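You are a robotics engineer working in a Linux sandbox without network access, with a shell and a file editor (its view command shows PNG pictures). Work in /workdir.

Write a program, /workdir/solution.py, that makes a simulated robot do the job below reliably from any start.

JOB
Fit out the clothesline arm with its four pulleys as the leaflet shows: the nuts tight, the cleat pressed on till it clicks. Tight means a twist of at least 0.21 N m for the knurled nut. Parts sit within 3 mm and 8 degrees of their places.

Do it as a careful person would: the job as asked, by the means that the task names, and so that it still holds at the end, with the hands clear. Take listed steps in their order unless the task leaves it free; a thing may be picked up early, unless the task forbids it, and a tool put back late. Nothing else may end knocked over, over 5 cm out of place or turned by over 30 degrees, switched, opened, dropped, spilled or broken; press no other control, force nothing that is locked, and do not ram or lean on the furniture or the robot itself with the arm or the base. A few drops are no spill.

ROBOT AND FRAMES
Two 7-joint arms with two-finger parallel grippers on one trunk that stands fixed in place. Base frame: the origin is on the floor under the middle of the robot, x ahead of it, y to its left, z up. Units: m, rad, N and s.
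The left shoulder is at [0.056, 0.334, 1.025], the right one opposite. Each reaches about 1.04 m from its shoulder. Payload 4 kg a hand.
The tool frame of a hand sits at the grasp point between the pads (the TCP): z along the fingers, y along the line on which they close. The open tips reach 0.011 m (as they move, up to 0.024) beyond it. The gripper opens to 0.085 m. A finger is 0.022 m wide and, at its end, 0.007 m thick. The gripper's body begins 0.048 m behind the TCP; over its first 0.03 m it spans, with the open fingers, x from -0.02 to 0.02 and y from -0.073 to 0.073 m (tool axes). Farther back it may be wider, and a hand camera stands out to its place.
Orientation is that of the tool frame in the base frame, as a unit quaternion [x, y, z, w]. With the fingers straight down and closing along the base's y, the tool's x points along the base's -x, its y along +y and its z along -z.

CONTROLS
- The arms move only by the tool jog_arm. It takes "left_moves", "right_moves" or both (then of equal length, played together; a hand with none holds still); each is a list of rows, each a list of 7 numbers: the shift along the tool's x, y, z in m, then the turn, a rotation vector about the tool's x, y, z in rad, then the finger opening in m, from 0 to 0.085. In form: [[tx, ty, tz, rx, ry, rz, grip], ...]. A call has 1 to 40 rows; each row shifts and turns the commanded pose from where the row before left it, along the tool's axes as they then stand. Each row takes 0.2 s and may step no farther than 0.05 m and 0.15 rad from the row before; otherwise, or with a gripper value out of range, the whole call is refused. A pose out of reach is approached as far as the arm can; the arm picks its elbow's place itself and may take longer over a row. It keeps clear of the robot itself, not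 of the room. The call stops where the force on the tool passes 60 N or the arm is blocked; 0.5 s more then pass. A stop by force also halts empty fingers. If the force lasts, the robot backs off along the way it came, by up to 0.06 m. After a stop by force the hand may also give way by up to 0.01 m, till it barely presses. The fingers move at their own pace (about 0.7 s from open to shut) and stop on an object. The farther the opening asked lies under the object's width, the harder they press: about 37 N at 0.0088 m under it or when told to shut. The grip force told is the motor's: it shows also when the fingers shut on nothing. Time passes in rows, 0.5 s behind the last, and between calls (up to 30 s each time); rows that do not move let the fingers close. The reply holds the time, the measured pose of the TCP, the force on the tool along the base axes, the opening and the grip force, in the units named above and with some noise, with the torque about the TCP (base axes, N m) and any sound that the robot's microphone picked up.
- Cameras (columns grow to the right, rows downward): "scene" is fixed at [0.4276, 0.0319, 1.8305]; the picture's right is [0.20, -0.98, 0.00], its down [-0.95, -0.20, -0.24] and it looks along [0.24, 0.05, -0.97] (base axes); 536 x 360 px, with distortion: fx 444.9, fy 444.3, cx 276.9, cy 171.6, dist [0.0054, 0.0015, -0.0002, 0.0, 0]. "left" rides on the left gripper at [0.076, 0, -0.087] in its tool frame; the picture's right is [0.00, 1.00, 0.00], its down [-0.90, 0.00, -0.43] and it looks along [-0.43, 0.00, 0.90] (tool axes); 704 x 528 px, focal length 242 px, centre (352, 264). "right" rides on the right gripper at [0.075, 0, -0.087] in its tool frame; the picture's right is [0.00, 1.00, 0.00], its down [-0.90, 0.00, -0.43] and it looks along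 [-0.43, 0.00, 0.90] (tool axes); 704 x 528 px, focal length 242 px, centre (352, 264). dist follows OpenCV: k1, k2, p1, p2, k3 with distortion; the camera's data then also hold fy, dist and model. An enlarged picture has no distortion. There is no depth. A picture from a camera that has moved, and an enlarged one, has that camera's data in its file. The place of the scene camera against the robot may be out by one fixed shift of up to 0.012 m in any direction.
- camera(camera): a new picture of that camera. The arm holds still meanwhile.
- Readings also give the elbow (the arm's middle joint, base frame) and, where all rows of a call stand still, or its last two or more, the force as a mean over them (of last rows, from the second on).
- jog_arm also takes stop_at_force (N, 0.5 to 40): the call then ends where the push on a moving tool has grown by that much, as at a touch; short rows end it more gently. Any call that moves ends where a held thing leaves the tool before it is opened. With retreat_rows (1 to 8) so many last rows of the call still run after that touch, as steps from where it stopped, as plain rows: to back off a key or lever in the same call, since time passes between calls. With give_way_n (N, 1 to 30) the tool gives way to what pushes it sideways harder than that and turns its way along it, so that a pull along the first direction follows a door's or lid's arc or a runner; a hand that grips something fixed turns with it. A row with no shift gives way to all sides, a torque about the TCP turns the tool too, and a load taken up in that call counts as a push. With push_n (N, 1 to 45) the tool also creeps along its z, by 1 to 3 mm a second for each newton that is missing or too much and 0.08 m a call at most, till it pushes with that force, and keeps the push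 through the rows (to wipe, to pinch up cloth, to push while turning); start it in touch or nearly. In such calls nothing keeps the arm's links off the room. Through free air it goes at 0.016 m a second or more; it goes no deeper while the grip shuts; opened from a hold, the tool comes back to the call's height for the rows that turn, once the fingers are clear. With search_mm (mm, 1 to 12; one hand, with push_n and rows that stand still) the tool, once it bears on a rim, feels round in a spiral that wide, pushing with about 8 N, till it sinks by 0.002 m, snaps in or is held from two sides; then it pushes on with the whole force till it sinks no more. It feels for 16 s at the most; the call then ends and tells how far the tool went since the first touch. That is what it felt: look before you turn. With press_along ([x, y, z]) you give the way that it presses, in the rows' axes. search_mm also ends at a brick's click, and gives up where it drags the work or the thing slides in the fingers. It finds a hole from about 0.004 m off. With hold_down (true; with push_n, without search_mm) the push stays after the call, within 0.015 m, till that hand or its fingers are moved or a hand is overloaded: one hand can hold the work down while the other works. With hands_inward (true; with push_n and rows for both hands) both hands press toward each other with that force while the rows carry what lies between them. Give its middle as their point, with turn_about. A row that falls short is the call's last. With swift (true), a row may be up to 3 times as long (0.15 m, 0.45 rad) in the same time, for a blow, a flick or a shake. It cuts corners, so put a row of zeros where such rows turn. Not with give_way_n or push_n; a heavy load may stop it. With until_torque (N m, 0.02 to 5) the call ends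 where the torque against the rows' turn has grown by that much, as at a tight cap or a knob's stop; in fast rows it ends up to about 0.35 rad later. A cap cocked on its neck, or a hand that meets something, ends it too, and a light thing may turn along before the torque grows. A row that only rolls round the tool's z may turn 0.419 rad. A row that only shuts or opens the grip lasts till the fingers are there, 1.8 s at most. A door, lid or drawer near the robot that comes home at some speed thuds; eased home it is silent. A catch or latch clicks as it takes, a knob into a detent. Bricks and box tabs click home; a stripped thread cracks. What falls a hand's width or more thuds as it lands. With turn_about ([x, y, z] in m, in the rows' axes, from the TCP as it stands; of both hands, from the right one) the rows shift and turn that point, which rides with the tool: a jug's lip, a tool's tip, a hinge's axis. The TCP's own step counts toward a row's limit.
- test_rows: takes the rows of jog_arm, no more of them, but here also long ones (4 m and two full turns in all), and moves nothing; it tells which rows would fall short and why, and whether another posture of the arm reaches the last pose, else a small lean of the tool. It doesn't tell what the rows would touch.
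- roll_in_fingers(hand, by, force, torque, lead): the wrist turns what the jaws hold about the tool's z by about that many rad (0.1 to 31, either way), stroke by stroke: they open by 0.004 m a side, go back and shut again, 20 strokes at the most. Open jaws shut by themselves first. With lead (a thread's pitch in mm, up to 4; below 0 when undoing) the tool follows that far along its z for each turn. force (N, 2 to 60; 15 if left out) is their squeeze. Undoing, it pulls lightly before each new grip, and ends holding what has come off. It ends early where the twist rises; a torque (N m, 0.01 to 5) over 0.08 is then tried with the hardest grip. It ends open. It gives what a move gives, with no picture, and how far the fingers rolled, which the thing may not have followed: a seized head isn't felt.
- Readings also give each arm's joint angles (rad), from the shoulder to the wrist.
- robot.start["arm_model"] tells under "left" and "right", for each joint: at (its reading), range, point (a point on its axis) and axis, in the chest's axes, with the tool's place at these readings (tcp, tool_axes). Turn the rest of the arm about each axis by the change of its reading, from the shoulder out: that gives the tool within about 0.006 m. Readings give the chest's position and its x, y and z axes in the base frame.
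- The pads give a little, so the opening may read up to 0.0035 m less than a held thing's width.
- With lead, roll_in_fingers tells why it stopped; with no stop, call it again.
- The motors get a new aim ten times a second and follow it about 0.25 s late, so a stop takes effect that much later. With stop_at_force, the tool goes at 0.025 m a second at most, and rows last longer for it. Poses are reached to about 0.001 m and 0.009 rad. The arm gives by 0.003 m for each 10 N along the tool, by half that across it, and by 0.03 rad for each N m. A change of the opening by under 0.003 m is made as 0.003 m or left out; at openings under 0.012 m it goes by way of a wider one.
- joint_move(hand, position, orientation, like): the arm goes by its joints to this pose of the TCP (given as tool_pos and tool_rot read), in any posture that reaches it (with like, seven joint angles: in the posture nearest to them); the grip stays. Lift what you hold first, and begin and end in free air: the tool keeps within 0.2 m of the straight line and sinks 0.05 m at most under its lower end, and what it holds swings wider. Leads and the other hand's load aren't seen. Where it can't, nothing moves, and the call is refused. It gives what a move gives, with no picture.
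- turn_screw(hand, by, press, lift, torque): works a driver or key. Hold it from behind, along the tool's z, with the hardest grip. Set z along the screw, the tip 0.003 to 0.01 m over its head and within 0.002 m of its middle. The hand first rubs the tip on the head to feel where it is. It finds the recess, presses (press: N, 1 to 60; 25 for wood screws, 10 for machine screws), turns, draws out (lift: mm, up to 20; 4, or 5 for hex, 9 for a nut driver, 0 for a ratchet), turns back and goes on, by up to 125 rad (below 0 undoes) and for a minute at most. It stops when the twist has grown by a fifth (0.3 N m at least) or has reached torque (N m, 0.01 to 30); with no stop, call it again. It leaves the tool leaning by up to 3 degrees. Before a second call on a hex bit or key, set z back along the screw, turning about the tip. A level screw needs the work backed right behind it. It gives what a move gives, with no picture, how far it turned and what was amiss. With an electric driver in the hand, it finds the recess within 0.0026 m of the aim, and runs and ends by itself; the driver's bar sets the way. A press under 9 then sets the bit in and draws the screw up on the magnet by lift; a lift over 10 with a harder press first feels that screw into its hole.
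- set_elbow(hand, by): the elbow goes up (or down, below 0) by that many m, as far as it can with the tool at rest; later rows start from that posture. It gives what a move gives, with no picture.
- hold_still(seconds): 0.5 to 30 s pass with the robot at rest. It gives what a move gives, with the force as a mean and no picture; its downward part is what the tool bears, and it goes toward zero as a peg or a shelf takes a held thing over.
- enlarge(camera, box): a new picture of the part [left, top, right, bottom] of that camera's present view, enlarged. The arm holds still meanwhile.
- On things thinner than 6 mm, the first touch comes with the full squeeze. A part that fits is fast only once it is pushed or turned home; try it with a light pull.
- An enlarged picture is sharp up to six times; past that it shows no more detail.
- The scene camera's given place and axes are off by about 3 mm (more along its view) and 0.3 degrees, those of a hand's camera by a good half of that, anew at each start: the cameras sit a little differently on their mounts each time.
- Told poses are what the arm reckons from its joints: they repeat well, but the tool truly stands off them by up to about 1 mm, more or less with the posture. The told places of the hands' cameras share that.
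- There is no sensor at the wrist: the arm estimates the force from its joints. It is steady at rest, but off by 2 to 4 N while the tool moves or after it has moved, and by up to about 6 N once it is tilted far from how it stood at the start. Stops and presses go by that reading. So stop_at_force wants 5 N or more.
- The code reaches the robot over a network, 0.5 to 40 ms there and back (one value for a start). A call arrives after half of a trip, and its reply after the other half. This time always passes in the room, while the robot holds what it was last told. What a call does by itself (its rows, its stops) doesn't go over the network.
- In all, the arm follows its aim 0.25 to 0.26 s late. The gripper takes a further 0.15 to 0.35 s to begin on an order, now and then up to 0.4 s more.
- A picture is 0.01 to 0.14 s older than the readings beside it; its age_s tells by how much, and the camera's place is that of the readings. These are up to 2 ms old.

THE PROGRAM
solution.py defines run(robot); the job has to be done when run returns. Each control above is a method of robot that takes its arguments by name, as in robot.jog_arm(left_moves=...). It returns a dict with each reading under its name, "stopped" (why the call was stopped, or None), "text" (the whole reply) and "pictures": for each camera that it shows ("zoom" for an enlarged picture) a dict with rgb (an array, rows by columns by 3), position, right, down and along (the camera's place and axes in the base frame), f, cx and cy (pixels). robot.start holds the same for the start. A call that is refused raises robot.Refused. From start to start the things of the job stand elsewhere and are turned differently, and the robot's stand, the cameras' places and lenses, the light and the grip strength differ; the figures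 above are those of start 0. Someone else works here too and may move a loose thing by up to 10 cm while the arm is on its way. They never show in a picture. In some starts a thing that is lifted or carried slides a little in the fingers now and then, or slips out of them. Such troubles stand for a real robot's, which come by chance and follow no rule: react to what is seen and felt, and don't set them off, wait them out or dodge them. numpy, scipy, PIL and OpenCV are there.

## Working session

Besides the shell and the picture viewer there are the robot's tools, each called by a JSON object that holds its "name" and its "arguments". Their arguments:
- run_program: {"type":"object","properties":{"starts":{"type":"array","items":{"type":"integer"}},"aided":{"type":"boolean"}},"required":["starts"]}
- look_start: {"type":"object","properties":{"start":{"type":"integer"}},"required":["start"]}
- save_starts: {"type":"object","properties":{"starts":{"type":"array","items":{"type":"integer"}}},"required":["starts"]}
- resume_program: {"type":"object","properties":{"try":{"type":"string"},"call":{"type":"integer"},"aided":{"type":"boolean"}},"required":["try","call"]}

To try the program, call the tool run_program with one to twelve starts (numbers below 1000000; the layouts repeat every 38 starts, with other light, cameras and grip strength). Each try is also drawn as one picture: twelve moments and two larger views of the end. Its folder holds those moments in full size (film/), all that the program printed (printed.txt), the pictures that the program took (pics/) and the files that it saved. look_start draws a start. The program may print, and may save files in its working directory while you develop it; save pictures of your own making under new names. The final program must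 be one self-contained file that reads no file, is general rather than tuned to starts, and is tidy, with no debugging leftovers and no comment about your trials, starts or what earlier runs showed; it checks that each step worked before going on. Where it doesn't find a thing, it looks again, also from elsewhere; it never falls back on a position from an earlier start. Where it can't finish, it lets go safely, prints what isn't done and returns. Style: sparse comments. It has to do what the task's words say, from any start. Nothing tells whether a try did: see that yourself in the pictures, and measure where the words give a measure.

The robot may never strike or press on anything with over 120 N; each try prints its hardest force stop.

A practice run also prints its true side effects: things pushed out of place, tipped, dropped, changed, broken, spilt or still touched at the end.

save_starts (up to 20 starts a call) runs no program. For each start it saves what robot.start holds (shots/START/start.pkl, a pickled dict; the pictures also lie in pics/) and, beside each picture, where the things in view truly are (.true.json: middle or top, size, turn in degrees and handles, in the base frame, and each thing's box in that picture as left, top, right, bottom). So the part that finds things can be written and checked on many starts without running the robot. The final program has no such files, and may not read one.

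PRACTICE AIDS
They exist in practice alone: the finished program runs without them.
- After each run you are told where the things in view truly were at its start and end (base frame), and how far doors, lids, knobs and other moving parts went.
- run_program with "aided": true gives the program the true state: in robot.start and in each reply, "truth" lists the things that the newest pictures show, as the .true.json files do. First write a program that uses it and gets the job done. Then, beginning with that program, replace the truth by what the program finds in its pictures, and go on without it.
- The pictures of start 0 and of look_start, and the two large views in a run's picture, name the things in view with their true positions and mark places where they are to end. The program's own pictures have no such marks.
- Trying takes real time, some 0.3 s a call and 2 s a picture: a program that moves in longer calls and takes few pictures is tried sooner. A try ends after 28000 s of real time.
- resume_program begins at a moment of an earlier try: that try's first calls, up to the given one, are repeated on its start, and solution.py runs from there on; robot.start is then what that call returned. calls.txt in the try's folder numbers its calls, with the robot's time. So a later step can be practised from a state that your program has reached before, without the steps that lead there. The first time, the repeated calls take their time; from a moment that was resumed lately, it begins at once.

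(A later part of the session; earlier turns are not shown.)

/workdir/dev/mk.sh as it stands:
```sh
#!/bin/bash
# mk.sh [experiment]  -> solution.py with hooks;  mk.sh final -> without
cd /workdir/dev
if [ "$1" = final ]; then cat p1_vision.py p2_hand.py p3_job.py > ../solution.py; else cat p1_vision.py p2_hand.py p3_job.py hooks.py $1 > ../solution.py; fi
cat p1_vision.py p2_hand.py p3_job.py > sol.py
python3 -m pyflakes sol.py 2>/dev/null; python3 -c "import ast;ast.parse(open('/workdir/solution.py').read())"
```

```bash
cd /workdir/dev; cat p2_hand.py
```

```text
# ---------------------------------------------------------------- hands

SHOULDER = np.array([0.056, 0.334, 1.025])
WRIST = 0.3095            # behind the TCP
REACH = 0.708             # from shoulder to wrist, with some bend left in the elbow
STRETCH = 0.722
OPEN = 0.085
LENS = np.array([0.0755, 0.0, -0.087])
LENS_AXES = np.array([[0, -0.9026, -0.4304], [1, 0, 0], [0, -0.4304, 0.9026]])
DOWN = np.diag([1.0, -1.0, -1.0])
CLEAR = TABLE + 0.068     # nothing on the table near the work is as high as this
HOVER = CLEAR + 0.025     # for the TCP of an empty hand
GIVE = 0.8 * MM           # upward, of the outstretched arm, for each newton
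DRIFT = 0.34 * MM         # outward, likewise


class Trouble(Exception):
    """A step that did not work out and is worth another try."""


class Unfinished(Exception):
    """The job cannot go on."""


@dataclass(eq=False)
class Pose:
    pos: np.ndarray
    rot: np.ndarray

    def shifted(self, by):
        return Pose(self.pos + by, self.rot)

    def at(self, z):
        return Pose(at_height(self.pos, z), self.rot)

    @property
    def angles(self):
        return Rotation.from_matrix(self.rot @ DOWN).as_euler("ZXY")

    @property
    def heading(self):
        """Level direction from the fingers to the camera's side."""
        azimuth = self.angles[0]
        return np.array([np.cos(azimuth), np.sin(azimuth), 0.0])


def tool_axes(azimuth, lean=0.0):
    """Fingers down, the camera toward azimuth; lean swings the fingertips that way."""
    return turn(azimuth * UP) @ turn([0, -lean, 0]) @ DOWN


def fingertip(width):
    """How far the tips reach beyond the TCP at this opening."""
    return np.sqrt(0.0575 ** 2 - (width / 2 - 0.0055) ** 2) - 0.033


def gripper_points(width):
    """Points on the fingers, body and camera, in the tool frame."""
    tip, points = fingertip(width), []
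    for back, thick in ((0, 7), (8, 13), (20, 13), (38, 13), (44, 30)):
        points += [(x * MM, side * (width / 2 + share * thick * MM), tip - back * MM)
                   for x in (-11, -5, 0, 5, 11) for side in (-1, 1) for share in (0, 1)]
    points += [(x, y, -0.048) for x in (-0.02, 0.02) for y in np.linspace(-0.073, 0.073, 9)]
    points += [LENS + (x, y, 0.015) for x in (-0.02, 0.025) for y in (-0.025, 0, 0.025)]
    return np.array(points)


class Hand:
    def __init__(self, robot, side):
        self.robot, self.side = robot, side
        self.sign = 1 if side == "left" else -1
        self.shoulder = SHOULDER * (1, self.sign, 1)
        self.lens, self.lens_axes = LENS, LENS_AXES
        self.optics = robot.start["pictures"][side]
        self.grip = OPEN
        self.held = None      # the pose in the tool frame of what the hand carries
        self.parallax = np.zeros(3)
        self.clicks = 0
        self.read(robot.start)
        self.aim = self.pose

    def read(self, reply):
        self.pose = Pose(np.array(reply[f"{self.side}_tool_pos"]),
                         Rotation.from_quat(reply[f"{self.side}_tool_rot"]).as_matrix())
        self.width = reply[f"{self.side}_grip_width"]
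        self.force = reply[f"{self.side}_ft_force"][2]
        self.clicks += bool(re.search("heard:.*(click|snap)", reply["text"]))
        self.roll = -self.sign * reply[f"{self.side}_joint angles"][6]
        return reply

    def bearing(self, point):
        return float(np.arctan2(point[1] - self.shoulder[1], point[0] - self.shoulder[0]))

    def span(self, pose):
        return norm(pose.pos - WRIST * pose.rot[:, 2] - self.shoulder)

    def within_reach(self, pose):
        arm = pose.pos - WRIST * pose.rot[:, 2] - self.shoulder
        level = np.sqrt(STRETCH ** 2 - arm[2] ** 2)
        return pose.shifted(-flat(arm) * max(0.0, 1 - level / norm(flat(arm))))

    def rows(self, poses, step):
        rows, last, angles = [], self.aim, self.aim.angles
        angles[0] = self.roll + wrap(angles[0] - self.roll)
        pos = last.pos
        for goal in poses:
            aim = goal.angles
            if abs(wrap(aim[0] - angles[0])) < 0.2:
                aim[0] = angles[0] + wrap(aim[0] - angles[0])
            else:
                aim[0] = self.bearing(goal.pos) + wrap(aim[0] - self.bearing(goal.pos))
            count = max(1, int(np.ceil(max(norm(goal.pos - pos) / step, norm(aim - angles) / 0.125))))
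            for share in np.arange(1, count + 1) / count:
                axes = Rotation.from_euler("ZXY", angles + share * (aim - angles)).as_matrix() @ DOWN
                pose = self.within_reach(Pose(pos + share * (goal.pos - pos), axes))
                shift = pose.pos - last.pos
                pose.pos = last.pos + shift * min(1.0, 0.049 / max(norm(shift), 1e-9))
                rows.append([*(last.rot.T @ (pose.pos - last.pos)),
                             *Rotation.from_matrix(last.rot.T @ pose.rot).as_rotvec(), self.grip])
                last = pose
            pos, angles = goal.pos, aim
        return rows

    def jog(self, rows, **options):
        """Rows start from the commanded pose; aim follows it, averaging out the arm's scatter."""
        rows = np.array(rows, float)
        reply = self.read(self.robot.jog_arm(**{f"{self.side}_moves": rows.tolist()}, **options))
        for row in rows:
            self.aim = Pose(self.aim.pos + self.aim.rot @ row[:3], self.aim.rot @ turn(row[3:6]))
        if not (options or reply["stopped"]) and norm(self.pose.pos - self.aim.pos) > 2 * MM:
            self.read(self.robot.hold_still(seconds=0.5))
        shift = self.pose.pos - self.aim.pos
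        twist = Rotation.from_matrix(self.aim.rot.T @ self.pose.rot).as_rotvec()
        if reply["stopped"]:
            share = 1.0
        elif "stop_at_force" in options and norm(shift) > 1.2 * MM:
            share = 0.0
        else:
            share = 1.0 if norm(shift) > 3 * MM or norm(twist) > 0.025 else 0.35
        self.aim = Pose(self.aim.pos + share * shift, self.aim.rot @ turn(share * twist))
        return reply

    def move(self, *poses, step=0.04, **options):
        rows = self.rows(poses, step)
        for first in range(0, len(rows), 40):
            reply = self.jog(rows[first:first + 40], **options)
            if reply["stopped"]:
                break
        return reply

    def travel(self, goal, floor, step=0.04):
        """Goes to goal, with the TCP no lower than floor wherever it moves sideways."""
        path = [goal]
        if goal.pos[2] < floor:
            path.insert(0, goal.at(floor))
        if self.pose.pos[2] < floor - 3 * MM:
            path[:0] = [self.aim.at(floor)] * 2
        stopped = self.move(*path, step=step)["stopped"]
        if stopped or norm(self.pose.pos - self.within_reach(goal).pos) > 5 * MM:
            raise Trouble(f"the {self.side} hand did not get there: {stopped or 'out of reach'}")

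    def lower(self, goal, force):
        """Goes down toward goal till it touches something; returns how far above goal it ends."""
        self.move(goal.shifted(-(MM + GIVE * force) * UP), step=2.5 * MM, stop_at_force=force)
        return self.ease_off(goal)

    def thrust(self, force):
        """How far past a contact to aim for this force straight down, with no drag sideways."""
        outward = flat(self.pose.pos - self.shoulder)
        return -force * (GIVE * UP + DRIFT * outward / norm(outward))

    def press(self, goal, force):
        self.move(goal.shifted(self.thrust(force) - MM * UP), step=2.5 * MM, stop_at_force=force)
        return self.ease_off(goal)

    def bear_down(self, goal, force):
        """Like press, from a touch on, for more force than the arm stops at."""
        self.move(self.aim.shifted(self.thrust(0.6 * force)), step=4 * MM, stop_at_force=40)
        for _ in range(16):
            if self.force > force or self.move(self.aim.shifted(self.thrust(4)), stop_at_force=40)["stopped"]:
                break
        return self.ease_off(goal)

    def ease_off(self, goal):
        if self.pose.pos[2] > self.aim.pos[2] + 1.2 * MM:
            self.move(Pose(self.pose.pos, self.aim.rot))
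        return self.pose.pos[2] - goal.pos[2]

    def rise(self, z):
        if self.pose.pos[2] < z - 3 * MM:
            self.move(self.aim.at(z), step=0.02)

    def set_grip(self, width):
        self.grip = float(np.clip(width, 0, OPEN))
        return self.jog([[0, 0, 0, 0, 0, 0, self.grip]])

    def turn_rows(self, angle, grip):
        count = int(np.ceil(abs(angle) / 0.41))
        return [[0, 0, 0, 0, 0, angle / count, grip]] * count

    def roll_in_fingers(self, **options):
        reply = self.read(self.robot.roll_in_fingers(hand=self.side, **options))
        self.aim, self.grip = self.pose, min(self.width, OPEN)
        return reply

    def camera(self):
        return self.pose.pos + self.pose.rot @ self.lens, self.pose.rot @ self.lens_axes

    def look(self, point, radius):
        """An enlarged picture of what lies within radius of the point."""
        pos, rot = self.camera()
        local = (point - pos) @ rot
        size = np.array(self.optics["rgb"].shape[1::-1])
        middle = self.optics["f"] * local[:2] / local[2] + (self.optics["cx"], self.optics["cy"])
        half = np.clip(radius * self.optics["f"] / local[2] / size[1], 1 / 12, 1 / 2) * size
        middle = np.clip(middle, half, size - half)
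        box = [int(round(v)) for v in (*(middle - half), *(middle + half))]
        return View(self.robot.enlarge(camera=self.side, box=box)["pictures"]["zoom"], pos, rot)

    def covers(self, points):
        x, y, z = np.moveaxis((points - self.pose.pos) @ self.pose.rot, -1, 0)
        out = np.abs(y) - self.width / 2
        return (np.abs(x) < 12 * MM) & (out > -0.5 * MM) & (out < 25 * MM) & (z < fingertip(self.width) + MM)

    def carried(self, thing):
        """The thing's pose in the tool frame."""
        return replace(thing, pos=(thing.pos - self.pose.pos) @ self.pose.rot, rot=self.pose.rot.T @ thing.rot)

    @property
    def load(self):
        """The pose in the base frame of what the hand carries."""
        held = self.held
        return replace(held, pos=self.pose.pos + self.pose.rot @ held.pos, rot=self.pose.rot @ held.rot)

    @property
    def loaded(self):
        return self.held is not None and self.width > 0.5 * min(self.held.kind.half)

    def look_at_load(self):
        load = self.load
        view = self.look(load.pos, max(load.kind.half) + 8 * MM)
        view.pos = view.pos - self.pose.rot @ self.parallax
        return view

    def note_hold(self, thing):
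        """Learns how the thing sits between the jaws, while it still stands where it was seen.

        A small offset is put down to the slanting view, not to the thing.
        """
        self.held, self.parallax = self.carried(thing), np.zeros(3)
        self.held.pos[1] = 0.0
        load, view, heading = self.load, self.look_at_load(), self.pose.heading
        tries = [refine(view, replace(load, pos=load.pos + off * MM * heading), (1, 1, 0), hand=self)
                 for off in np.arange(-6, 6.1, 1.5)]
        found = max(tries, key=lambda fit: fit.score - 0.03 * norm(fit.pos - load.pos) / MM)
        if found.score < 0.55:
            found = replace(load, score=found.score)
        if norm(found.pos - load.pos) < 2.4 * MM:
            self.parallax, found.pos = (found.pos - load.pos) @ self.pose.rot, load.pos
        self.held = self.carried(found)

    def check_hold(self):
        """Looks whether the load has sunk or swung in the fingers, and takes that in."""
        load = self.load
        if not self.loaded:
            raise Trouble(f"the {load.kind.name} has slipped out of the fingers")
        view = self.look_at_load()
        unmoved = refine(view, load, (0.1, 0.1, 0.2), hand=self).score
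        if unmoved > 0.55 * load.score:
            return
        swing = 0.08 * np.abs(self.pose.rot[:, 1] @ load.rot[:, :2])
        tries = [refine(view, replace(load, pos=load.pos - drop * MM * UP), (0.3, 0.3, 4), swing, self, reaches=WIDE)
                 for drop in np.arange(0, 11, 2.5)]
        found = max(tries, key=lambda fit: fit.score - 0.5 * norm(fit.rot[:, 2] - load.rot[:, 2]))
        if found.score > max(0.6, unmoved + 0.2):
            self.held = self.carried(found)
        elif unmoved < 0.35 * load.score:
            raise Trouble(f"the {load.kind.name} has slid in the fingers")

    def park(self):
        rest = Pose(np.array([0.38, 0.50 * self.sign, 0.98]), tool_axes(0.0))
        if norm(rest.pos - self.pose.pos) > 0.01:
            self.travel(rest, HOVER + 0.02)


def calibrate(hand, target):
    """Finds how the camera sits on the hand from views of one round part."""
    kind, bearing = target.kind, hand.bearing(target.pos)
    shots = []
    for azimuth, lean, back, rise in ((-1.5, 0, 0, 0), (-0.7, 0, 0.07, 0), (-0.5, 0.4, 0.02, 0), (0, 0, 0.02, 0.06),
                                      (0.5, 0.4, 0.02, 0), (0.7, 0, 0.07, 0), (1.5, 0, 0, 0)):
        pose = Pose(at_height(target.pos, HOVER + rise), tool_axes(bearing + azimuth, lean))
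        hand.travel(pose.shifted(-back * pose.heading), HOVER)
        view = hand.look(target.pos, kind.half[0] + 12 * MM)
        rough = match(view, kind, target.pos, 13 * MM, 0.5 * MM)[0]
        fit = refine(view, rough, (10, 10, 15), hand=hand, size=0, reaches=WIDE)
        if fit.score > 0.6:
            shots.append((hand.pose, (fit.pos - view.pos) @ view.rot))
        elif not shots:
            return False

    def errors(values):
        lens, axes = LENS + values[:3] * MM, LENS_AXES @ turn(values[3:6] * MM)
        rows = [values[:3] / 5, values[3:6] / 6, [values[8] / 0.7, values[9] / 8]]
        for pose, seen in shots:
            ray = pose.rot @ axes @ seen
            gap = (pose.pos + pose.rot @ lens + ray * (1 + values[9] * MM) - target.pos) / MM - values[6:9]
            ray /= norm(ray)
            rows.append((gap - 0.7 * (gap @ ray) * ray) / 0.15)
        return np.concatenate(rows)

    result = least_squares(errors, np.zeros(10), loss="soft_l1")
    if len(shots) < 6 or np.percentile(np.abs(result.fun), 90) > 4:
        return False
    hand.lens, hand.lens_axes = LENS + result.x[:3] * MM, LENS_AXES @ turn(result.x[3:6] * MM)
    return True
```

```bash
cd /workdir/dev; cat p3_job.py
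```

```text
# ---------------------------------------------------------------- planning

LEANS = np.arange(0, 0.56, 0.05)


@dataclass(eq=False)
class Plan:
    hand: Hand
    thing: Thing
    lean: float
    crosswise: bool      # the jaws close along the thing's x axis
    take: float          # azimuths of the tool
    put: float
    cost: float

    @property
    def width(self):
        return jaw_width(self.thing.kind, self.crosswise)


def jaw_width(kind, crosswise):
    return 2 * kind.half[0] if crosswise else kind.width


def grasp_pose(thing, azimuth, lean, width):
    """With a lean the thing's axis runs near the pads' lowest corner, so that they meet all of it."""
    axes, aside = tool_axes(azimuth, lean), 7 * MM * min(1.0, lean / 0.3)
    anchor = thing.foot + (thing.kind.tips + (11 * MM - aside) * np.sin(lean)) * UP
    return Pose(anchor - axes @ (-aside, 0, fingertip(width)), axes)


def clearance(points, obstacles):
    return min((float(thing.distance(points).min()) for thing in obstacles), default=1.0)


def best_azimuth(hand, thing, lean, crosswise, margin, obstacles):
    """The cost and the azimuth of the best way to have the thing between the jaws."""
    bearing, width = hand.bearing(thing.pos), jaw_width(thing.kind, crosswise)
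    if thing.kind.period:
        offsets = wrap(thing.yaw + crosswise * np.pi / 2 + np.array([0, np.pi]) - bearing)
    else:
        offsets = np.radians(np.arange(-90, 91, 10))
    gripper = gripper_points(width + 2 * margin)
    near = [other for other in obstacles if other.distance(thing.foot) < 0.12]
    best = (np.inf, 0.0)
    for offset in offsets[np.abs(offsets) < 2.3]:
        pose = grasp_pose(thing, bearing + offset, lean, width)
        span = hand.span(pose)
        if span > REACH or hand.span(pose.at(TABLE + 0.085)) > STRETCH - 4 * MM:
            continue
        room = clearance(pose.pos + gripper @ pose.rot.T, near)
        if room > 0.5 * MM:
            cost = 0.2 * offset ** 2 + max(0, 6 - room / MM) + 40 * max(0, span - 0.69)
            best = min(best, (cost, bearing + offset))
    return best


def plan_move(hand, thing, goal, obstacles, leans, crosswise=False):
    obstacles = [other for other in obstacles if other is not thing]
    plans = []
    for lean in leans:
        taking = best_azimuth(hand, thing, lean, crosswise, thing.kind.margin, obstacles)
        putting = best_azimuth(hand, goal, lean, crosswise, 3 * MM, obstacles)
        cost = taking[0] + putting[0] + 6 * lean + crosswise
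        if np.isfinite(cost):
            plans.append(Plan(hand, thing, lean, crosswise, taking[1], putting[1], cost))
    return plans


def tool_pose_for(held, goal, azimuth):
    """Where the tool must be for the held thing to stand upright at goal, turned near azimuth."""
    level = Pose(goal.pos, held.rot.T)
    spin = azimuth - level.angles[0]
    if held.kind.period:
        spin = goal.yaw + np.round((spin - goal.yaw) / held.kind.period) * held.kind.period
    axes = turn(spin * UP) @ level.rot
    return Pose(goal.pos - axes @ held.pos, axes)


# ---------------------------------------------------------------- what is where

LEFT_SIDE, RIGHT_SIDE, MIDDLE = (0.62, 0.32), (0.62, -0.24), (0.64, 0.06)
ELSEWHERE = ((0.52, 0.46), (0.52, -0.38), (0.52, -0.02), (0.74, 0.40), (0.74, -0.30), (0.74, 0.12))


def places_of(kind):
    return (4,) if kind is CLEAT else (0, 1, 2, 3)


class Bench:
    """Knows where the rail, the trays and the parts are, and finds them again."""

    def __init__(self, robot):
        self.left, self.right = self.hands = Hand(robot, "left"), Hand(robot, "right")
        self.rail = None
        self.trays, self.loose, self.fitted = [], [], []

    def use(self, hand):
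        (self.right if hand is self.left else self.left).park()
        return hand

    def overview(self, station):
        x, y = station
        hand = self.use(self.left if y > 0 else self.right)
        hand.travel(Pose(np.array([x - 0.17, y, 1.05]), tool_axes(0.0, 0.35)), HOVER + 0.03)
        return hand.look(np.array([x, y, TABLE]), 0.24)

    def take_stock(self, station):
        view, centre, span = self.overview(station), np.array([*station, TABLE]), (0.25, 0.37)
        tray = match(view, TRAY, centre + TRAY.height * UP, span, 2 * MM, all_yaws(TRAY, np.radians(1.5)))[0]
        if tray.score > 0.6:
            self.trays = [other for other in self.trays if other.distance(tray.foot) > 0] + [tray]
        found = [thing for thing in scan_parts(view, centre, span)
                 if not self.on_rail(thing) and (thing.score > 0.58 or self.floor(thing.pos) > TABLE)]
        unseen = [thing for thing in self.loose if not view.inside(view.project(thing.pos), 50)]
        self.loose = found + [thing for thing in unseen if all(other.distance(thing.foot) > 0 for other in found)]

    def wanted(self, kind):
        return sum((kind, place) not in self.fitted for place in places_of(kind))

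    def parts(self, kind):
        """The likeliest of the loose parts seen, no more than there can be."""
        seen = [thing for thing in self.loose if thing.kind is kind]
        return sorted(seen, key=lambda thing: -thing.score)[:self.wanted(kind)]

    def search(self, kind):
        """Looks from one place after another till all the loose parts of this kind are seen."""
        sides = (LEFT_SIDE, MIDDLE, RIGHT_SIDE)
        for count, station in enumerate((sides if kind in (BUSH, PULLEY) else sides[::-1]) + ELSEWHERE):
            self.take_stock(station)
            if len(self.parts(kind)) >= (self.wanted(kind) if count < 2 else 1):
                return

    def on_rail(self, thing):
        return any(norm(flat(thing.pos - self.seat(kind, place).pos)) < 0.025 for kind, place in self.fitted)

    def floor(self, point):
        return TRAY_FLOOR if any(tray.distance(at_height(point, TABLE)) < 0 for tray in self.trays) else TABLE

    def post(self, place):
        kind = PEG if place == 4 else STUD
        return upright(kind, at_height(self.rail.point(PLACES[place]), TABLE + kind.height), self.rail.yaw)

    def seat(self, kind, place):
        yaw = self.rail.yaw + (np.pi / 2 if kind is CLEAT else 0)
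        return upright(kind, at_height(self.rail.point(PLACES[place]), TABLE + kind.seat), yaw)

    def obstacles(self, but_place=None):
        x, y = TRAY.half[0] - 3 * MM, TRAY.half[1] - 3 * MM
        rims = [block(tray.point(*middle), half, tray.yaw) for tray in self.trays for side in (-1, 1)
                for middle, half in (((side * x, 0), (3 * MM, y)), ((0, side * y), (x, 3 * MM)))]
        rail = [block(self.rail.point(TUBE_MIDDLE), TUBE.half, self.rail.yaw),
                block(at_height(self.rail.point(-0.054), TABLE + 0.06), (0.002, 0.045), self.rail.yaw)]
        posts = [self.post(place) for place in range(5) if place != but_place]
        fitted = [self.seat(kind, place) for kind, place in self.fitted if place != but_place]
        return rims + rail + posts + fitted + self.loose

    def sight_post(self, hand, place):
        """The top of the post, or of the nut that hides it, or None."""
        post = self.post(place)
        view = hand.look(post.pos, 24 * MM)
        found = locate(view, self.seat(NUT, place) if (NUT, place) in self.fitted else post, 10 * MM, hand, swing=0.1)
        return found if found.score > 0.5 else None

    def find_rail(self):
        """Finds the rail from high up, then takes its line from two studs seen closely."""
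        before = self.rail
        for station in (MIDDLE, (0.60, 0.16), (0.66, -0.06)):
            for self.rail in scan_rail(self.overview(station), np.array([*station, TABLE]), (0.22, 0.22), before):
                if self.align_rail():
                    return
        self.rail = before
        raise Trouble("the clothesline arm was not found")

    def stand_over(self, place, rather):
        """Brings a camera over this post and returns its hand."""
        post = self.post(place)
        hand = self.use(min(self.hands, key=lambda hand: max(norm(flat(post.pos - hand.shoulder)), 0.8)
                            + MM * (hand is not rather)))
        pose = Pose(at_height(post.pos, HOVER + 0.01), tool_axes(hand.bearing(post.pos), 0.25))
        hand.travel(pose.shifted(-0.06 * pose.heading), HOVER + 0.01)
        return hand

    def align_rail(self):
        tips = {}
        for place in (0, 2, 1, 3):
            found = self.sight_post(self.stand_over(place, self.left), place)
            if found is not None:
                tips[place] = found.pos
            if len(tips) == 2:
                first, last = sorted(tips)
                along = flat(tips[last] - tips[first])
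                if abs(norm(along) - PLACES[last] + PLACES[first]) > 3 * MM:
                    return False
                origin = tips[first] - PLACES[first] * along / norm(along)
                self.rail = upright(TUBE, at_height(origin, TABLE + TUBE.height), np.arctan2(along[1], along[0]))
                return True
        return False

    def sight_part(self, hand, kind, place):
        """The part of this kind that is on the post, at its seat or stuck above it, or None."""
        seat = self.seat(kind, place)
        view = hand.look(seat.pos + 5 * MM * UP, max(kind.half) + 18 * MM)
        tries = [refine(view, replace(seat, pos=seat.pos + above * UP), (0.5, 0.5, 15), (0.03, 0.03), hand,
                        reaches=WIDE) for above in np.arange(-2.5, 17, 2.5) * MM]
        found = max(tries, key=lambda thing: thing.score - 0.05 * norm(flat(thing.pos - seat.pos)) / MM)
        return found if found.score > (0.7 if kind is NUT else 0.5) else None

    def get_ready(self):
        for hand, kind, side in ((self.right, NUT, RIGHT_SIDE), (self.left, PULLEY, LEFT_SIDE)):
            for attempt, aside in enumerate((0, 0, 0.1, -0.1)):
                self.take_stock((side[0], side[1] + aside))
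                targets = sorted(self.parts(kind), key=lambda thing: norm(thing.pos - hand.shoulder))
                if targets and calibrate(self.use(hand), targets[attempt % 2 % len(targets)]):
                    break
            else:
                raise Trouble(f"no {kind.name} was seen clearly")
            self.take_stock(side)
        self.find_rail()

    def spare_spot(self, kind):
        """A bare place on the table that both hands reach."""
        corner, shape, cell = np.array([0.36, -0.25]), (120, 170), 3 * MM
        edges, seen = self.overview(MIDDLE).slopes(corner, shape, cell, TABLE)
        bare = cv2.distanceTransform(((np.abs(edges) < 0.02 ** 2) & seen).astype(np.uint8), cv2.DIST_L2, 5) * cell
        spots = np.stack(np.broadcast_arrays(corner[0] + cell * np.arange(shape[0])[:, None],
                                             corner[1] + cell * np.arange(shape[1])[None], TABLE), -1)
        room = np.min([thing.distance(spots) for thing in self.obstacles() + self.trays], axis=0)
        far = np.max([np.linalg.norm((spots - hand.shoulder)[..., :2], axis=-1) for hand in self.hands], axis=0)
        merit = np.minimum(bare, 0.06) + np.minimum(room, 0.08) - 0.1 * np.abs(far - 0.6) - (far > 0.68)
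        best = spots[np.unravel_index(merit.argmax(), shape)]
        return upright(kind, best + kind.height * UP, self.seat(kind, 0).yaw, 1.0)


# ---------------------------------------------------------------- the job

PITCH = 1.25 * MM
NUT_TORQUE = 0.33
STROKE = 4.6
FLANGE = 2 * MM
PUSHING_WIDTH = {BUSH: 16 * MM, PULLEY: 19 * MM, GUARD: 12 * MM, CLEAT: 0.0}
# A part is on its post when it stops no higher than this above its seat.
ENTERED = {BUSH: 24 * MM, PULLEY: 20 * MM, GUARD: 5 * MM, NUT: 7.8 * MM, CLEAT: 4 * MM}


class Job(Bench):
    def __init__(self, robot):
        super().__init__(robot)
        self.source = None    # where the load came from, and the tool's azimuth there

    # ------------------------------------------------------------ gripping and carrying

    def grip(self, hand, thing, azimuth, lean, width):
        pose = grasp_pose(thing, azimuth, lean, width)
        hand.travel(pose.shifted((thing.kind.height - thing.kind.tips + 6 * MM) * UP), HOVER)
        hand.move(pose, step=0.005, stop_at_force=8)
        if hand.pose.pos[2] > pose.pos[2] + 2.5 * MM:
            raise Trouble(f"the fingers met something beside the {thing.kind.name}")
        hand.set_grip(0)
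        if not -4.5 * MM < hand.width - width < 2.5 * MM:
            hand.set_grip(max(width, hand.width) + 10 * MM)
            raise Trouble(f"the {thing.kind.name} was not gripped")

    def plan_grip(self, thing, place, leans):
        """Readies the hand that best grips what stands at this place of the rail."""
        plans = [plan for hand in self.hands
                 for plan in plan_move(hand, thing, thing, self.obstacles(but_place=place), leans)]
        if not plans:
            raise Trouble(f"the {thing.kind.name} is out of reach")
        plan = min(plans, key=lambda plan: plan.cost)
        self.use(plan.hand).grip = min(OPEN, plan.width + 2 * thing.kind.margin)
        return plan

    def take(self, plan):
        hand, thing, kind = self.use(plan.hand), plan.thing, plan.thing.kind
        thing.pos = at_height(thing.pos, self.floor(thing.pos) + kind.height)
        pose = grasp_pose(thing, plan.take, plan.lean, plan.width)
        hand.grip = min(OPEN, plan.width + 2 * kind.margin)
        hand.travel(pose.at(HOVER).shifted(-0.07 * pose.heading), HOVER)
        view = hand.look(thing.pos, max(kind.half) + 15 * MM)
        found = locate(view, thing, 12 * MM, hand)
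        if found.score < (0.35 if right_colour(view, found) else 0.85):
            raise Trouble(f"the {kind.name} is not where it was")
        azimuth = plan.take + wrap(found.yaw - thing.yaw)
        thing.pos, thing.rot = at_height(found.pos, thing.pos[2]), found.rot
        self.grip(hand, thing, azimuth, plan.lean, plan.width)
        self.loose.remove(thing)
        self.source = thing, azimuth
        hand.note_hold(thing if kind.period else upright(kind, thing.pos, azimuth))

    def carrying_height(self, hand):
        return CLEAR + hand.pose.pos[2] - hand.load.foot[2]

    def let_go(self, hand):
        hand.set_grip(hand.width + 7 * MM)
        hand.held = None
        hand.rise(HOVER)

    def put_down(self, hand, goal, azimuth):
        pose = tool_pose_for(hand.held, goal, azimuth)
        hand.travel(pose.shifted(15 * MM * UP), self.carrying_height(hand), 0.03)
        if hand.lower(pose, 6) < -4 * MM:
            raise Trouble(f"there is nothing to set the {goal.kind.name} on")
        self.let_go(hand)
        self.loose.append(goal)

    # ------------------------------------------------------------ mounting

    def thread_on(self, hand, place, azimuth):
        """Lowers the load onto its post till it meets something; returns the tool's pose at the seat."""
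        kind = hand.held.kind
        for aside in np.array([0, 0.8, -0.8, 0, 1.6, -1.6]) * MM:
            height = self.carrying_height(hand)
            pose = tool_pose_for(hand.held, self.seat(kind, place), azimuth)
            hand.travel(pose.at(height).shifted(-0.075 * pose.heading), height, 0.03)
            post = self.sight_post(hand, place)
            if post is None or norm(post.pos - self.post(place).pos) > 5 * MM:
                raise Trouble("the clothesline arm is not where it was")
            self.rail.pos += flat(post.pos - self.post(place).pos)
            seat = self.seat(kind, place)
            hand.check_hold()
            hover = (post.pos[2] - seat.foot[2] + 4 * MM) * UP
            hand.travel(tool_pose_for(hand.held, seat, azimuth).shifted(hover), height, 0.025)
            hand.check_hold()
            pose = tool_pose_for(hand.held, seat, azimuth).shifted(aside * pose.heading)
            hand.move(pose.at(hand.aim.pos[2] - MM))
            gap = hand.lower(pose, 6)
            print(kind.name, place, "gap", round(gap / MM, 1), "entry", (hand.pose.pos - pose.pos) / MM)
            if gap < -4 * MM:
                raise Trouble(f"the {kind.name} found no seat")
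            if gap < ENTERED[kind] or not hand.loaded:
                return pose
        raise Trouble(f"the {kind.name} does not go onto its post")

    def push_home(self, hand, kind, place, above, firmly):
        """Presses on the part with both fingertips; returns the hand and how far above its seat it ends."""
        seat, width = self.seat(kind, place), PUSHING_WIDTH[kind]
        top = seat.foot + FLANGE * UP if kind is BUSH else seat.pos
        plans = []
        for other in self.hands:
            for lean in LEANS:
                axes = tool_axes(other.bearing(top), lean)
                touching = (-11 * MM if lean else 0, 0, fingertip(width))
                pose = Pose(top - axes @ touching, axes)
                if other.span(pose.shifted(0.02 * UP)) < REACH + 5 * MM:
                    plans.append((lean + 0.01 * (other is not hand), other, pose))
        if not plans:
            raise Trouble(f"the {kind.name} is out of reach")
        _, hand, pose = min(plans, key=lambda plan: plan[0])
        self.use(hand).set_grip(width)
        hand.travel(pose.shifted((max(above, 0) + 5 * MM) * UP), HOVER)
        gap = hand.press(pose, 36)
        if firmly and not self.is_home(kind, gap):
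            gap = hand.bear_down(pose, 48)
        hand.rise(HOVER)
        return hand, gap

    def is_home(self, kind, gap):
        return any(hand.clicks for hand in self.hands) if kind is CLEAT else gap < 1.3 * MM

    def see_home(self, hand, kind, place, gap):
        """Makes sure that the part is on its post and right down; gap is what the hand has felt."""
        for attempt in range(5):
            found = self.sight_part(hand, kind, place) or self.sight_part(self.stand_over(place, hand), kind, place)
            if found is None:
                raise Trouble(f"the {kind.name} is not on its post")
            above = found.pos[2] - self.seat(kind, place).pos[2]
            print("above", round(above / MM, 1), "gap", round(gap / MM, 1))
            if above < 4 * MM and self.is_home(kind, gap):
                return
            if kind is NUT or attempt == 4:
                raise Unfinished(f"the {kind.name} does not go home")
            hand, gap = self.push_home(hand, kind, place, max(above, gap), firmly=attempt > 0)

    def mount(self, plan, place):
        hand, kind = plan.hand, plan.thing.kind
        for other in self.hands:
            other.clicks = 0
        pose = self.thread_on(hand, place, plan.put)
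        if kind is NUT:
            self.run_down(hand, place)
            return self.tighten(hand, place)
        if kind is CLEAT and not hand.clicks:
            hand.press(pose, 32)
        gap = hand.pose.pos[2] - pose.pos[2]
        self.let_go(hand)
        return self.see_home(hand, kind, place, gap)

    def run_down(self, hand, place):
        """Spins the nut most of the way down in long strokes."""
        firm, slack = NUT.width - 3 * MM, NUT.width + 8 * MM
        to_go = 2 * np.pi * (STUD.height + NUT.height - NUT.seat - 1.6 * MM) / PITCH
        stroke = STROKE / 2 + wrap(hand.aim.angles[0] - hand.bearing(self.post(place).pos))
        hand.held = None
        while to_go > 1:
            stroke = min(stroke, to_go)
            to_go -= stroke
            back = min(STROKE, max(to_go, 3.0))
            rows = ([[0, 0, 0, 0, 0, 0, firm], [0, 0, PITCH * stroke / (2 * np.pi), 0, 0, 0, firm]]
                    + hand.turn_rows(stroke, firm) + [[0, 0, 0, 0, 0, 0, slack]] + hand.turn_rows(-back, slack))
            hand.grip = slack
            if hand.jog(rows)["stopped"]:
                break
            stroke = back

    def tighten(self, hand, place):
        """Turns the nut between the jaws on till it takes the torque."""
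        for _ in range(5):
            reply = hand.roll_in_fingers(by=31, lead=PITCH / MM, torque=NUT_TORQUE)
            tight = "torque asked" in (reply["stopped"] or "")
            if tight:
                break
        hand.rise(HOVER)
        self.see_home(hand, NUT, place, 0.0)
        if not tight:
            raise Unfinished("a nut does not come tight")

    def take_up_again(self, kind, place):
        """Finishes a part that is on its post already; False if there is none."""
        hand = self.stand_over(place, self.left)
        found = self.sight_part(hand, kind, place)
        if found is None:
            return False
        if kind is NUT:
            nut = upright(NUT, found.pos)
            plan = self.plan_grip(nut, place, (0.0,))
            self.grip(plan.hand, nut, plan.take, 0.0, NUT.width)
            self.tighten(plan.hand, place)
        else:
            self.see_home(hand, kind, place, 2 * MM)
        return True

    # ------------------------------------------------------------ the steps

    def bring_rail_near(self):
        """Drags the rail closer if some stud is out of reach for an upright hand."""
        studs = np.array([self.post(place).foot for place in range(4)])

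        def farthest(shift):
            return np.min([np.linalg.norm((studs + shift - hand.shoulder)[:, :2], axis=1)
                           for hand in self.hands], axis=0).max()

        if farthest(np.zeros(3)) < 0.695:
            return
        corners = np.array([self.rail.point(x, y, -TUBE.height) for x, half in ((-0.056, 0.045), (0.313, 0.029))
                            for y in (-half, 0, half)])

        def cost(shift):
            swept = corners + np.linspace(0.3, 1, 5)[:, None, None] * shift
            room = min((tray.distance(swept).min() for tray in self.trays), default=1.0)
            return norm(shift) + 30 * max(0, farthest(shift) - 0.68) + 5 * max(0, 8 * MM - room)

        shift = min((np.array([x, y, 0]) * MM for x in range(-160, 1, 5) for y in range(-60, 61, 5)), key=cost)
        handle = ([self.post(1)] + [self.seat(kind, 1) for kind, place in self.fitted if place == 1])[-1]
        plan = self.plan_grip(handle, 1, LEANS)
        hand = plan.hand
        self.grip(hand, handle, plan.take, plan.lean, plan.width)
        hand.move(hand.aim.shifted(shift), step=0.008)
        self.let_go(hand)
        self.find_rail()

    def try_to_fit(self, kind, place):
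        self.bring_rail_near()
        if not self.parts(kind):
            raise Trouble(f"no loose {kind.name} is in sight")
        seat, obstacles = self.seat(kind, place), self.obstacles(but_place=place)

        def direct(parts):
            return [plan for hand in self.hands for thing in parts
                    for plan in plan_move(hand, thing, seat, obstacles, (0.0,) if kind is NUT else LEANS)]

        plans = direct(self.parts(kind))
        if not plans:
            spot = self.spare_spot(kind)
            plans = [plan for hand in self.hands for thing in self.parts(kind) for crosswise in {False, kind is GUARD}
                     for plan in plan_move(hand, thing, spot, self.obstacles(), LEANS, crosswise)]
            if not plans or not direct([spot]):
                raise Trouble(f"no {kind.name} can be brought to its place")
            plan = min(plans, key=lambda plan: plan.cost)
            self.take(plan)
            self.put_down(plan.hand, spot, plan.put)
            plans = direct([spot])
        plan = min(plans, key=lambda plan: plan.cost)
        self.take(plan)
        self.mount(plan, place)

    def free_hands(self):
        """Puts back what is still held and lifts the hands off the work."""
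        for hand in self.hands:
            if hand.loaded:
                with suppress(Trouble):
                    self.put_down(hand, *self.source)
            if not hand.loaded:
                hand.held = None
            hand.rise(HOVER)

    def fit(self, kind, place):
        for attempts_left in range(5, -1, -1):
            try:
                if attempts_left == 5:
                    self.try_to_fit(kind, place)
                else:
                    self.find_rail()
                    if not self.take_up_again(kind, place):
                        self.search(kind)
                        self.try_to_fit(kind, place)
                self.fitted.append((kind, place))
                return
            except Trouble as trouble:
                if not attempts_left:
                    raise Unfinished(trouble) from trouble
                print(f"{trouble}; trying again")
                self.free_hands()


def run(robot):
    job = Job(robot)
    steps = [(kind, place) for kind in PARTS for place in places_of(kind)]
    try:
        job.get_ready()
        for kind, place in steps:
            job.fit(kind, place)
    except (Trouble, Unfinished, robot.Refused) as reason:
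        missing = ", ".join(f"{kind.name} {place + 1}" for kind, place in steps if (kind, place) not in job.fitted)
        print(f"Stopped: {reason}. Not fitted: {missing}.")
    job.free_hands()
    for hand in job.hands:
        hand.rise(HOVER + 0.08)
```

```bash
cd /workdir; ls; ls -d */ | head -50; grep -l "slipped" -r --include=notes.txt . | head -20; grep -h "TROUBLE\|trying again" -r --include=notes.txt . | sed 's/^[0-9. ]*//' | cut -c1-100 | sort | uniq -c | sort -rn | head -20
```

```text
dev
mont.py
pics
runs
shots
solution.py
start0
dev/
pics/
runs/
shots/
start0/
      9 PRINT no loose pulley is in sight; trying again
      8 TROUBLE take the bush was not gripped
      8 PRINT the bush was not gripped; trying again
      4 TROUBLE take the pulley is not where it was
      4 TROUBLE mount the pulley did not stay on its post
      4 PRINT the pulley is not where it was; trying again
      4 PRINT the pulley did not stay on its post; trying again
      4 PRINT the nut was not gripped; trying again
      3 TROUBLE take the nut was not gripped
      2 TROUBLE take the right hand did not get there: out of reach
      2 TROUBLE take the pulley was not gripped
      2 TROUBLE take the nut is not where it was
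      2 TROUBLE take the fingers met something beside the bush
      2 TROUBLE take the cleat is not where it was
      2 PRINT the right hand did not get there: out of reach; trying again
      2 PRINT the pulley was not gripped; trying again
      2 PRINT the cleat is not where it was; trying again
      1 TROUBLE take_up_again the nut was not gripped
      1 TROUBLE take the cleat was not gripped
      1 TROUBLE take the bush is not where it was
```

```bash
cd /workdir/dev; cat hooks.py; echo ------; cat show.py; echo -----; cat xlib.py; echo -----; cat x11.py; echo ----; cat x12.py; echo ---; cat state.py; echo ---; cat t20.py; cat ed.py
```

```text
# ---- development hooks
import pickle, time
np.set_printoptions(precision=2, suppress=True, linewidth=220)
LOG = []; T0 = time.time()
class Spy:
    def __init__(s, robot):
        s.r = robot; s.start = robot.start; s.Refused = robot.Refused; s.n = 0; s.last = robot.start; s.truth = robot.start.get('truth')
    def __getattr__(s, name):
        f = getattr(s.r, name)
        def call(**k):
            r = f(**k); s.n += 1; s.last = r
            if r.get('truth'): s.truth = r['truth']
            if name not in ('enlarge', 'camera'):
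                side = k.get('hand') or ('left' if 'left_moves' in k else 'right')
                opts = {a: b for a, b in k.items() if not a.endswith('_moves') and a != 'hand'}
                extra = [l for l in r['text'].split('\n') if l and not l.startswith(('left_', 'right_', 'chest', 'clock', 'left joints', 'right joints', 'truth'))]
                note(f"  #{s.n} {name[:4]} {side[0]} n{len(k.get(side + '_moves', []))} t{r['clock']} r{time.time() - T0:.0f} p{np.array(r[side + '_tool_pos']) * 1e3} w{r[side + '_grip_width'] * 1e3:.1f} F{np.array(r[side + '_ft_force'])} T{np.array(r[side + '_ft_torque'])} q6 {r[side + '_joint angles'][5]:.2f} q7 {r[side + '_joint angles'][6]:.2f} {opts or ''} {(r['stopped'] or '')[:90]} {[l[:200] for l in extra if l != r['stopped']] or ''}")
            return r
        return call
NOTES = []
def note(*a):
    NOTES.append(' '.join(str(x) for x in a))
def tell(t):
    tilt = np.degrees(np.arccos(np.clip(abs(t.rot[2, 2]), -1, 1)))
    return f"{t.kind.name} {t.pos * 1e3} yaw {np.degrees(t.yaw):.1f} tilt {tilt:.1f} s{t.score:.2f}"
_look = Hand.look
def look(self, point, radius):
    v = _look(self, point, radius); v.n = SPY.n
    LOG.append(dict(what='view', n=v.n, side=self.side, pos=v.pos, rot=v.rot, f=v.f, centre=v.centre, tpos=self.pose.pos, trot=self.pose.rot, width=self.width, truth=SPY.truth))
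    return v
Hand.look = look
_refine = refine
def refine(view, thing, loose, *a, **k):
    out = _refine(view, thing, loose, *a, **k)
    LOG.append(dict(what='fit', n=view.n, kind=thing.kind.name, pos0=thing.pos, rot0=thing.rot, pos=out.pos, rot=out.rot, score=out.score, loose=loose))
    note(f"    @{view.n} fit {tell(out)} d{(out.pos - thing.pos) * 1e3} from s{thing.score:.2f}")
    return out
_calibrate = calibrate
def calibrate(hand, target):
    ok = _calibrate(hand, target)
    note('CAL', hand.side, ok, (hand.lens - LENS) * 1e3, Rotation.from_matrix(LENS_AXES.T @ hand.lens_axes).as_rotvec() * 1e3)
    return ok
_run = run
def run(robot):
    global SPY
    SPY = Spy(robot)
    t0 = time.process_time()
    try:
        (DEV or _run)(SPY)
    except Exception:
        import traceback; print(traceback.format_exc()[-900:]); note(traceback.format_exc())
    note('cpu', time.process_time() - t0)
    note('TRUTH', [(t['name'][-6:], [int(round(c * 1e3)) for c in t['centre']], t['tilt']) for t in SPY.truth or []])
    open('notes.txt', 'w').write('\n'.join(NOTES) + '\n')
    pickle.dump(LOG, open('log.pkl', 'wb'))
DEV = None
def _wrap(name):
    f = getattr(Job, name)
    def g(self, *a, **k):
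        txt = ' '.join(x.name if isinstance(x, Kind) else f"{x.hand.side} {tell(x.thing)} lean {x.lean:.2f} cross {x.crosswise} take {x.take:.2f} put {x.put:.2f} cost {x.cost:.1f}" if isinstance(x, Plan) else tell(x) if isinstance(x, Thing) else str(x) if isinstance(x, (int, float)) else '' for x in a)
        note(name.upper(), f'[{SPY.n}]', txt)
        if name == 'fit':
            LOG.append(dict(what='state', n=SPY.n, state=dump_state(self)))
        try:
            out = f(self, *a, **k)
        except Trouble as e:
            if not getattr(e, 'told', 0): note('TROUBLE', name, e); e.told = 1
            raise
        if name == 'take_stock': note('  stock', [(t.kind.name[0:2], int(t.pos[0] * 1e3), int(t.pos[1] * 1e3), int(t.score * 100)) for t in self.trays + self.loose])
        if name == 'find_rail': note('  rail', tell(self.rail))
        if isinstance(out, Thing): note('  ->', tell(out), Rotation.from_matrix(out.rot).as_rotvec())
        return out
    setattr(Job, name, g)
def _wraph(name):
    f = getattr(Hand, name)
    def g(h, *a):
        before = h.held
        note(name.upper(), f'[{SPY.n}]')
        f(h, *a)
        if h.held is not before: note('  held' if name == 'note_hold' else 'SLID', h.held.kind.name, h.held.pos * 1e3, Pose(0, h.held.rot.T).angles, f's{h.held.score:.2f} w{h.width * 1e3:.1f} par', h.parallax * 1e3)
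    setattr(Hand, name, g)
_wraph('note_hold'); _wraph('check_hold')
def dump_state(job):
    global T_
    T = lambda t: (t.kind.name, t.pos.tolist(), t.yaw)
    return dict(rail=T(job.rail), trays=[T(t) for t in job.trays], loose=[T(t) for t in job.loose], fitted=[(k.name, p) for k, p in job.fitted], cams=[(h.lens.tolist(), h.lens_axes.tolist(), {k: h.optics[k] for k in ('f', 'cx', 'cy')}) for h in job.hands])
for _n in ('fit', 'take', 'mount', 'put_down', 'take_stock', 'find_rail', 'spare_spot', 'push_home', 'free_hands', 'sight_part', 'take_up_again'):
    _wrap(_n)
def print(*a):
    import builtins
    note('PRINT', *a)
    if len(a) == 1: builtins.print(*a)
def restore(robot, st):
    K = {k.name: k for k in (BUSH, PULLEY, GUARD, NUT, CLEAT, TRAY, TUBE)}
    T = lambda t: upright(K[t[0]], t[1], t[2], 0.8)
    robot.start = dict(robot.start)
    robot.start['pictures'] = {s: dict(c[2], rgb=np.zeros((528, 704, 3), np.uint8)) for s, c in zip(('left', 'right'), st['cams'])}
    job = Job(robot)
    job.rail = T(st['rail']); job.trays = [T(t) for t in st['trays']]; job.loose = [T(t) for t in st['loose']]
    job.fitted = [(K[k], p) for k, p in st['fitted']]
    for h, c in zip(job.hands, st['cams']):
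        h.lens, h.lens_axes = np.array(c[0]), np.array(c[1]); h.grip = min(OPEN, h.width)
    return job
------
import pickle,sys,glob,importlib
from sol import *
from v0 import sheet
np.set_printoptions(precision=2,suppress=True,linewidth=200)
KINDS={k.name:k for k in globals().copy().values() if isinstance(k,Kind)}
def folder(r):
    return r if '/' in r else sorted(glob.glob(f'/workdir/runs/*{r}'))[-1]
def load(r):
    r=folder(r);log=pickle.load(open(r+'/log.pkl','rb'))
    files=sorted(glob.glob(r+'/pics/*_zoom.png'),key=lambda p:int(p.split('/')[-1].split('_')[0]))
    views=[e for e in log if e['what']=='view']
    for e,f in zip(views[::-1],files[::-1]): e['file']=f
    return r,log
def view_of(r,e,off=0):
    rgb=cv2.imread(e['file'])[...,::-1].copy()
    v=View(dict(rgb=rgb,f=e['f'],cx=e['centre'][0],cy=e['centre'][1]),e['pos'],e['rot']);v.n=e['n'];return v
def hand_of(e):
    h=Hand.__new__(Hand);h.pose=Pose(e['tpos'],e['trot']);h.width=e['width'];return h
def draw(im,v,t,col=(255,0,0)):
    for p in v.project(t.pos+t.kind.edges[:,:3]@t.rot.T):
        if abs(p).max()<3000: cv2.circle(im,(int(p[0]*8),int(p[1]*8)),10,col,-1,cv2.LINE_AA,3)
if __name__=='__main__':
    r,log=load(sys.argv[1]);cols=int(sys.argv[2]);sc=float(sys.argv[3]);want=[]
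    for a in sys.argv[4:]:
        lo,_,hi=a.partition('-');want+=range(int(lo),int(hi or lo)+1)
    ims=[]
    for e in log:
        if e['what']=='view' and e['n'] in want:
            v=view_of(r,e);im=v.rgb.copy();txt=str(e['n'])
            for f in log:
                if f['what']=='fit' and f['n']==e['n']:
                    draw(im,v,Thing(KINDS[f['kind']],f['pos'],f['rot']));txt+=f" {f['kind'][:3]}{f['score']:.2f}"
            cv2.putText(im,txt,(5,30),0,1,(255,255,0),2);ims.append(im)
    sheet(ims,'/tmp/a.png',cols,sc)
-----
def near_truth(p):
    return [(t['name'][-4:], [int(round(c * 1e3)) for c in t['centre']], t['yaw'], t['tilt']) for t in SPY.truth if norm(flat(np.array(t['centre']) - p)) < 0.02]
def tiltfit(hand, t):
    g = refine(hand.look(t.pos, 35 * MM), t, (1, 1, 2), (0.1, 0.1), hand, reaches=(2, 1.4, 1, 0.6, 0.35))
    return g
def over(job, place):
    seat, obstacles = job.seat(PULLEY, place), job.obstacles(but_place=place)
    plan = min((p for t in job.parts(PULLEY) for p in plan_move(job.left, t, seat, obstacles, LEANS)), key=lambda p: p.cost)
    job.take(plan); hand = plan.hand
    height = job.carrying_height(hand)
    pose = tool_pose_for(hand.held, seat, plan.put)
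    hand.travel(pose.at(height).shifted(-0.075 * pose.heading), height, 0.03)
    post = job.sight_post(hand, place)
    job.rail.pos += flat(post.pos - job.post(place).pos)
    b = job.seat(BUSH, place); f = refine(hand.look(b.pos, 22 * MM), b, (1, 1, 0), hand=hand)
    print('bush off', (f.pos - b.pos) / MM, f.score)
    seat = job.seat(PULLEY, place)
    pose = tool_pose_for(hand.held, seat, plan.put)
    hand.travel(pose.shifted(31 * MM * UP), height, 0.025)
    return plan, hand, seat, pose
-----
def exp(robot):
    import builtins
    job = Job(robot)
    job.get_ready()
    rng = np.random.default_rng(int(abs(job.rail.pos[0]) * 1e6))
    order = [CLEAT, GUARD, NUT, BUSH, GUARD, NUT, BUSH, GUARD, NUT, BUSH, GUARD, NUT, BUSH, PULLEY]
    done = []
    for kind in order:
        try:
            obstacles = job.obstacles()
            plans = [p for h in job.hands for t in job.parts(kind) for p in plan_move(h, t, t, obstacles, LEANS)]
            if not plans: continue
            plan = min(plans, key=lambda p: p.cost)
            job.take(plan); hand = plan.hand
            height = job.carrying_height(hand)
            start = hand.aim
            target = job.rail.point(rng.uniform(0, 0.24)) - (0.09, 0, 0)
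            way = flat(target - start.pos)
            goal = Pose(at_height(start.pos + way, height), start.rot)
            rows = hand.rows([start.at(height)] * 2 + [goal], 0.03)
            k = int(rng.integers(0, max(len(rows) - 3, 2)))
            w = min(OPEN, plan.width + 5 * MM)
            for row in rows[k:]: row[6] = w
            hand.grip = w
            hand.jog(rows); hand.held = None
            share = np.clip((k - 1) / max(1, len(rows) - 4), 0, 1)
            spot = at_height(start.pos + share * way, TABLE)
            pose = Pose(at_height(spot, 0.93), tool_axes(hand.bearing(spot), 0.3))
            hand.travel(pose.shifted(-0.1 * pose.heading), HOVER)
            view = hand.look(spot, 0.09)
            name = {BUSH: 'bush', NUT: 'nut', GUARD: 'guard', CLEAT: 'cleat', PULLEY: 'line pulley'}[kind]
            known = [t.pos for t in job.parts(kind)] + done
            new = [t for t in SPY.truth if name in t['name'] and all(norm(flat(np.array(t['centre']) - p)) > 0.006 for p in known)]
            done += [np.array(t['centre']) for t in new]
            builtins.print(kind.name, f'{k}/{len(rows)}', view.n, [([int(c * 1e3) for c in t['centre']], t['tilt']) for t in new])
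        except Trouble as e:
            builtins.print(kind.name, e); job.free_hands()
DEV = exp
----
def exp(robot):
    import builtins
    robot.start = dict(robot.start)
    robot.start['pictures'] = {s: dict(f=242., cx=352., cy=264., rgb=np.zeros((528, 704, 3), np.uint8)) for s in ('left', 'right')}
    job = Job(robot)
    for h in job.hands: h.grip = min(OPEN, h.width)
    odd = []
    for station in (LEFT_SIDE, MIDDLE, RIGHT_SIDE):
        job.overview(station)
        for t in SPY.truth:
            c = np.array(t['centre'])
            if t['tilt'] > 5 and all(norm(c - o[1]) > 0.004 for o in odd): odd.append((t['name'], c, t['tilt']))
    for name, c, tilt in odd:
        hand = job.use(min(job.hands, key=lambda h: norm(c - h.shoulder)))
        ns = []
        for side in (-1, 1):
            pose = Pose(at_height(c, HOVER + 0.02), tool_axes(hand.bearing(c), 0.2))
            hand.travel(pose.shifted(-0.06 * pose.heading + side * 0.035 * pose.rot[:, 1]), HOVER + 0.02)
            ns.append(hand.look(c, 0.06).n)
        builtins.print((name.split()[-1], [int(x * 1e3) for x in c], tilt, ns), end=',')
DEV = exp
---
# state.py run n  -> prints STATE literal of the last state logged at or before call n
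import sys,pickle,glob
r=sorted(glob.glob(f'/workdir/runs/*{sys.argv[1]}*'))[-1]
S=[e for e in pickle.load(open(r+'/log.pkl','rb')) if e['what']=='state' and e['n']<=int(sys.argv[2])][-1]
print('STATE =',repr(S['state']).replace('np.float64','float'))
---
from show import *
# plan views of fallen parts, for measuring
ims=[]
for run,n,c,z in (('022_start8',92,(487,175),24),('022_start5',63,(720,-234),8),('022_start8',111,(470,278),10),('022_start5',159,(596,-82),14),('022_start2',72,(565,-194),18),('022_start12',72,(567,-53),16),('022_start0',110,(654,55),16),('022_start2',54,(585,-275),20)):
    r,log=load(run);e=[e for e in log if e['what']=='view' and e['n']==n][0];v=view_of(r,e)
    g=np.arange(-45,45,0.2)
    P=np.stack(np.broadcast_arrays(c[0]-g[:,None],c[1]-g[None],740.+z),-1)*MM
    px=v.project(P).astype(np.float32)
    im=cv2.remap(v.rgb,px[...,0],px[...,1],cv2.INTER_CUBIC)
    im[25::50,25::50]=(255,255,0);im[26::50,25::50]=(255,255,0);im[25::50,26::50]=(255,255,0)
    cv2.putText(im,str((v.pos*1e3-(*c,740+z)).round()),(5,20),0,.6,(255,255,0),1)
    ims.append(im)
sheet(ims,'/tmp/a.png',4,1) if 0 else cv2.imwrite('/tmp/a.png',np.vstack([np.hstack(ims[:4]),np.hstack(ims[4:])])[...,::-1])
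def rep(s, a, b):
    assert s.count(a) == 1, (s.count(a), a)
    return s.replace(a, b)
def between(s, a, b, new):
    i = s.index(a); j = s.index(b, i)
    return s[:i] + new + s[j:]
```

```bash
cd /workdir/dev; cp p1_vision.py p1.v023b; cp p2_hand.py p2.v023b; cp p3_job.py p3.v023b; ./mk.sh; python3 t14.py 4 0.5 024_start4:10,15,19,24,28,33,37 025_start0:9,14,20,26,31,35,40 024_start4:2,4,6 ; ls /workdir/runs | tail -12; cat t14.py
```

```text
023_start17
023_start18
023_start19
023_start41
023_start47
023_start49
023_start53
023_start7
024_start4
025_start0
026_start2
027_start8
from show import *
ims=[]
for a in sys.argv[3:]:
    run,ns=a.split(':');r,log=load(run)
    for n in map(int,ns.split(',')):
        e=[e for e in log if e['what']=='view' and e['n']==n][0]
        im=view_of(r,e).rgb.copy();cv2.putText(im,f'{run[-3:]}:{n}',(5,30),0,1,(255,255,0),2);ims.append(im)
sheet(ims,'/tmp/a.png',int(sys.argv[1]),float(sys.argv[2]))Traceback (most recent call last):
  File "/workdir/dev/t14.py", line 6, in <module>
    e=[e for e in log if e['what']=='view' and e['n']==n][0]
      ~~~~~~~~~~~~~~~~~~~~~~~~~~~~~~~~~~~~~~~~~~~~~~~~~~~^^^
IndexError: list index out of range
```

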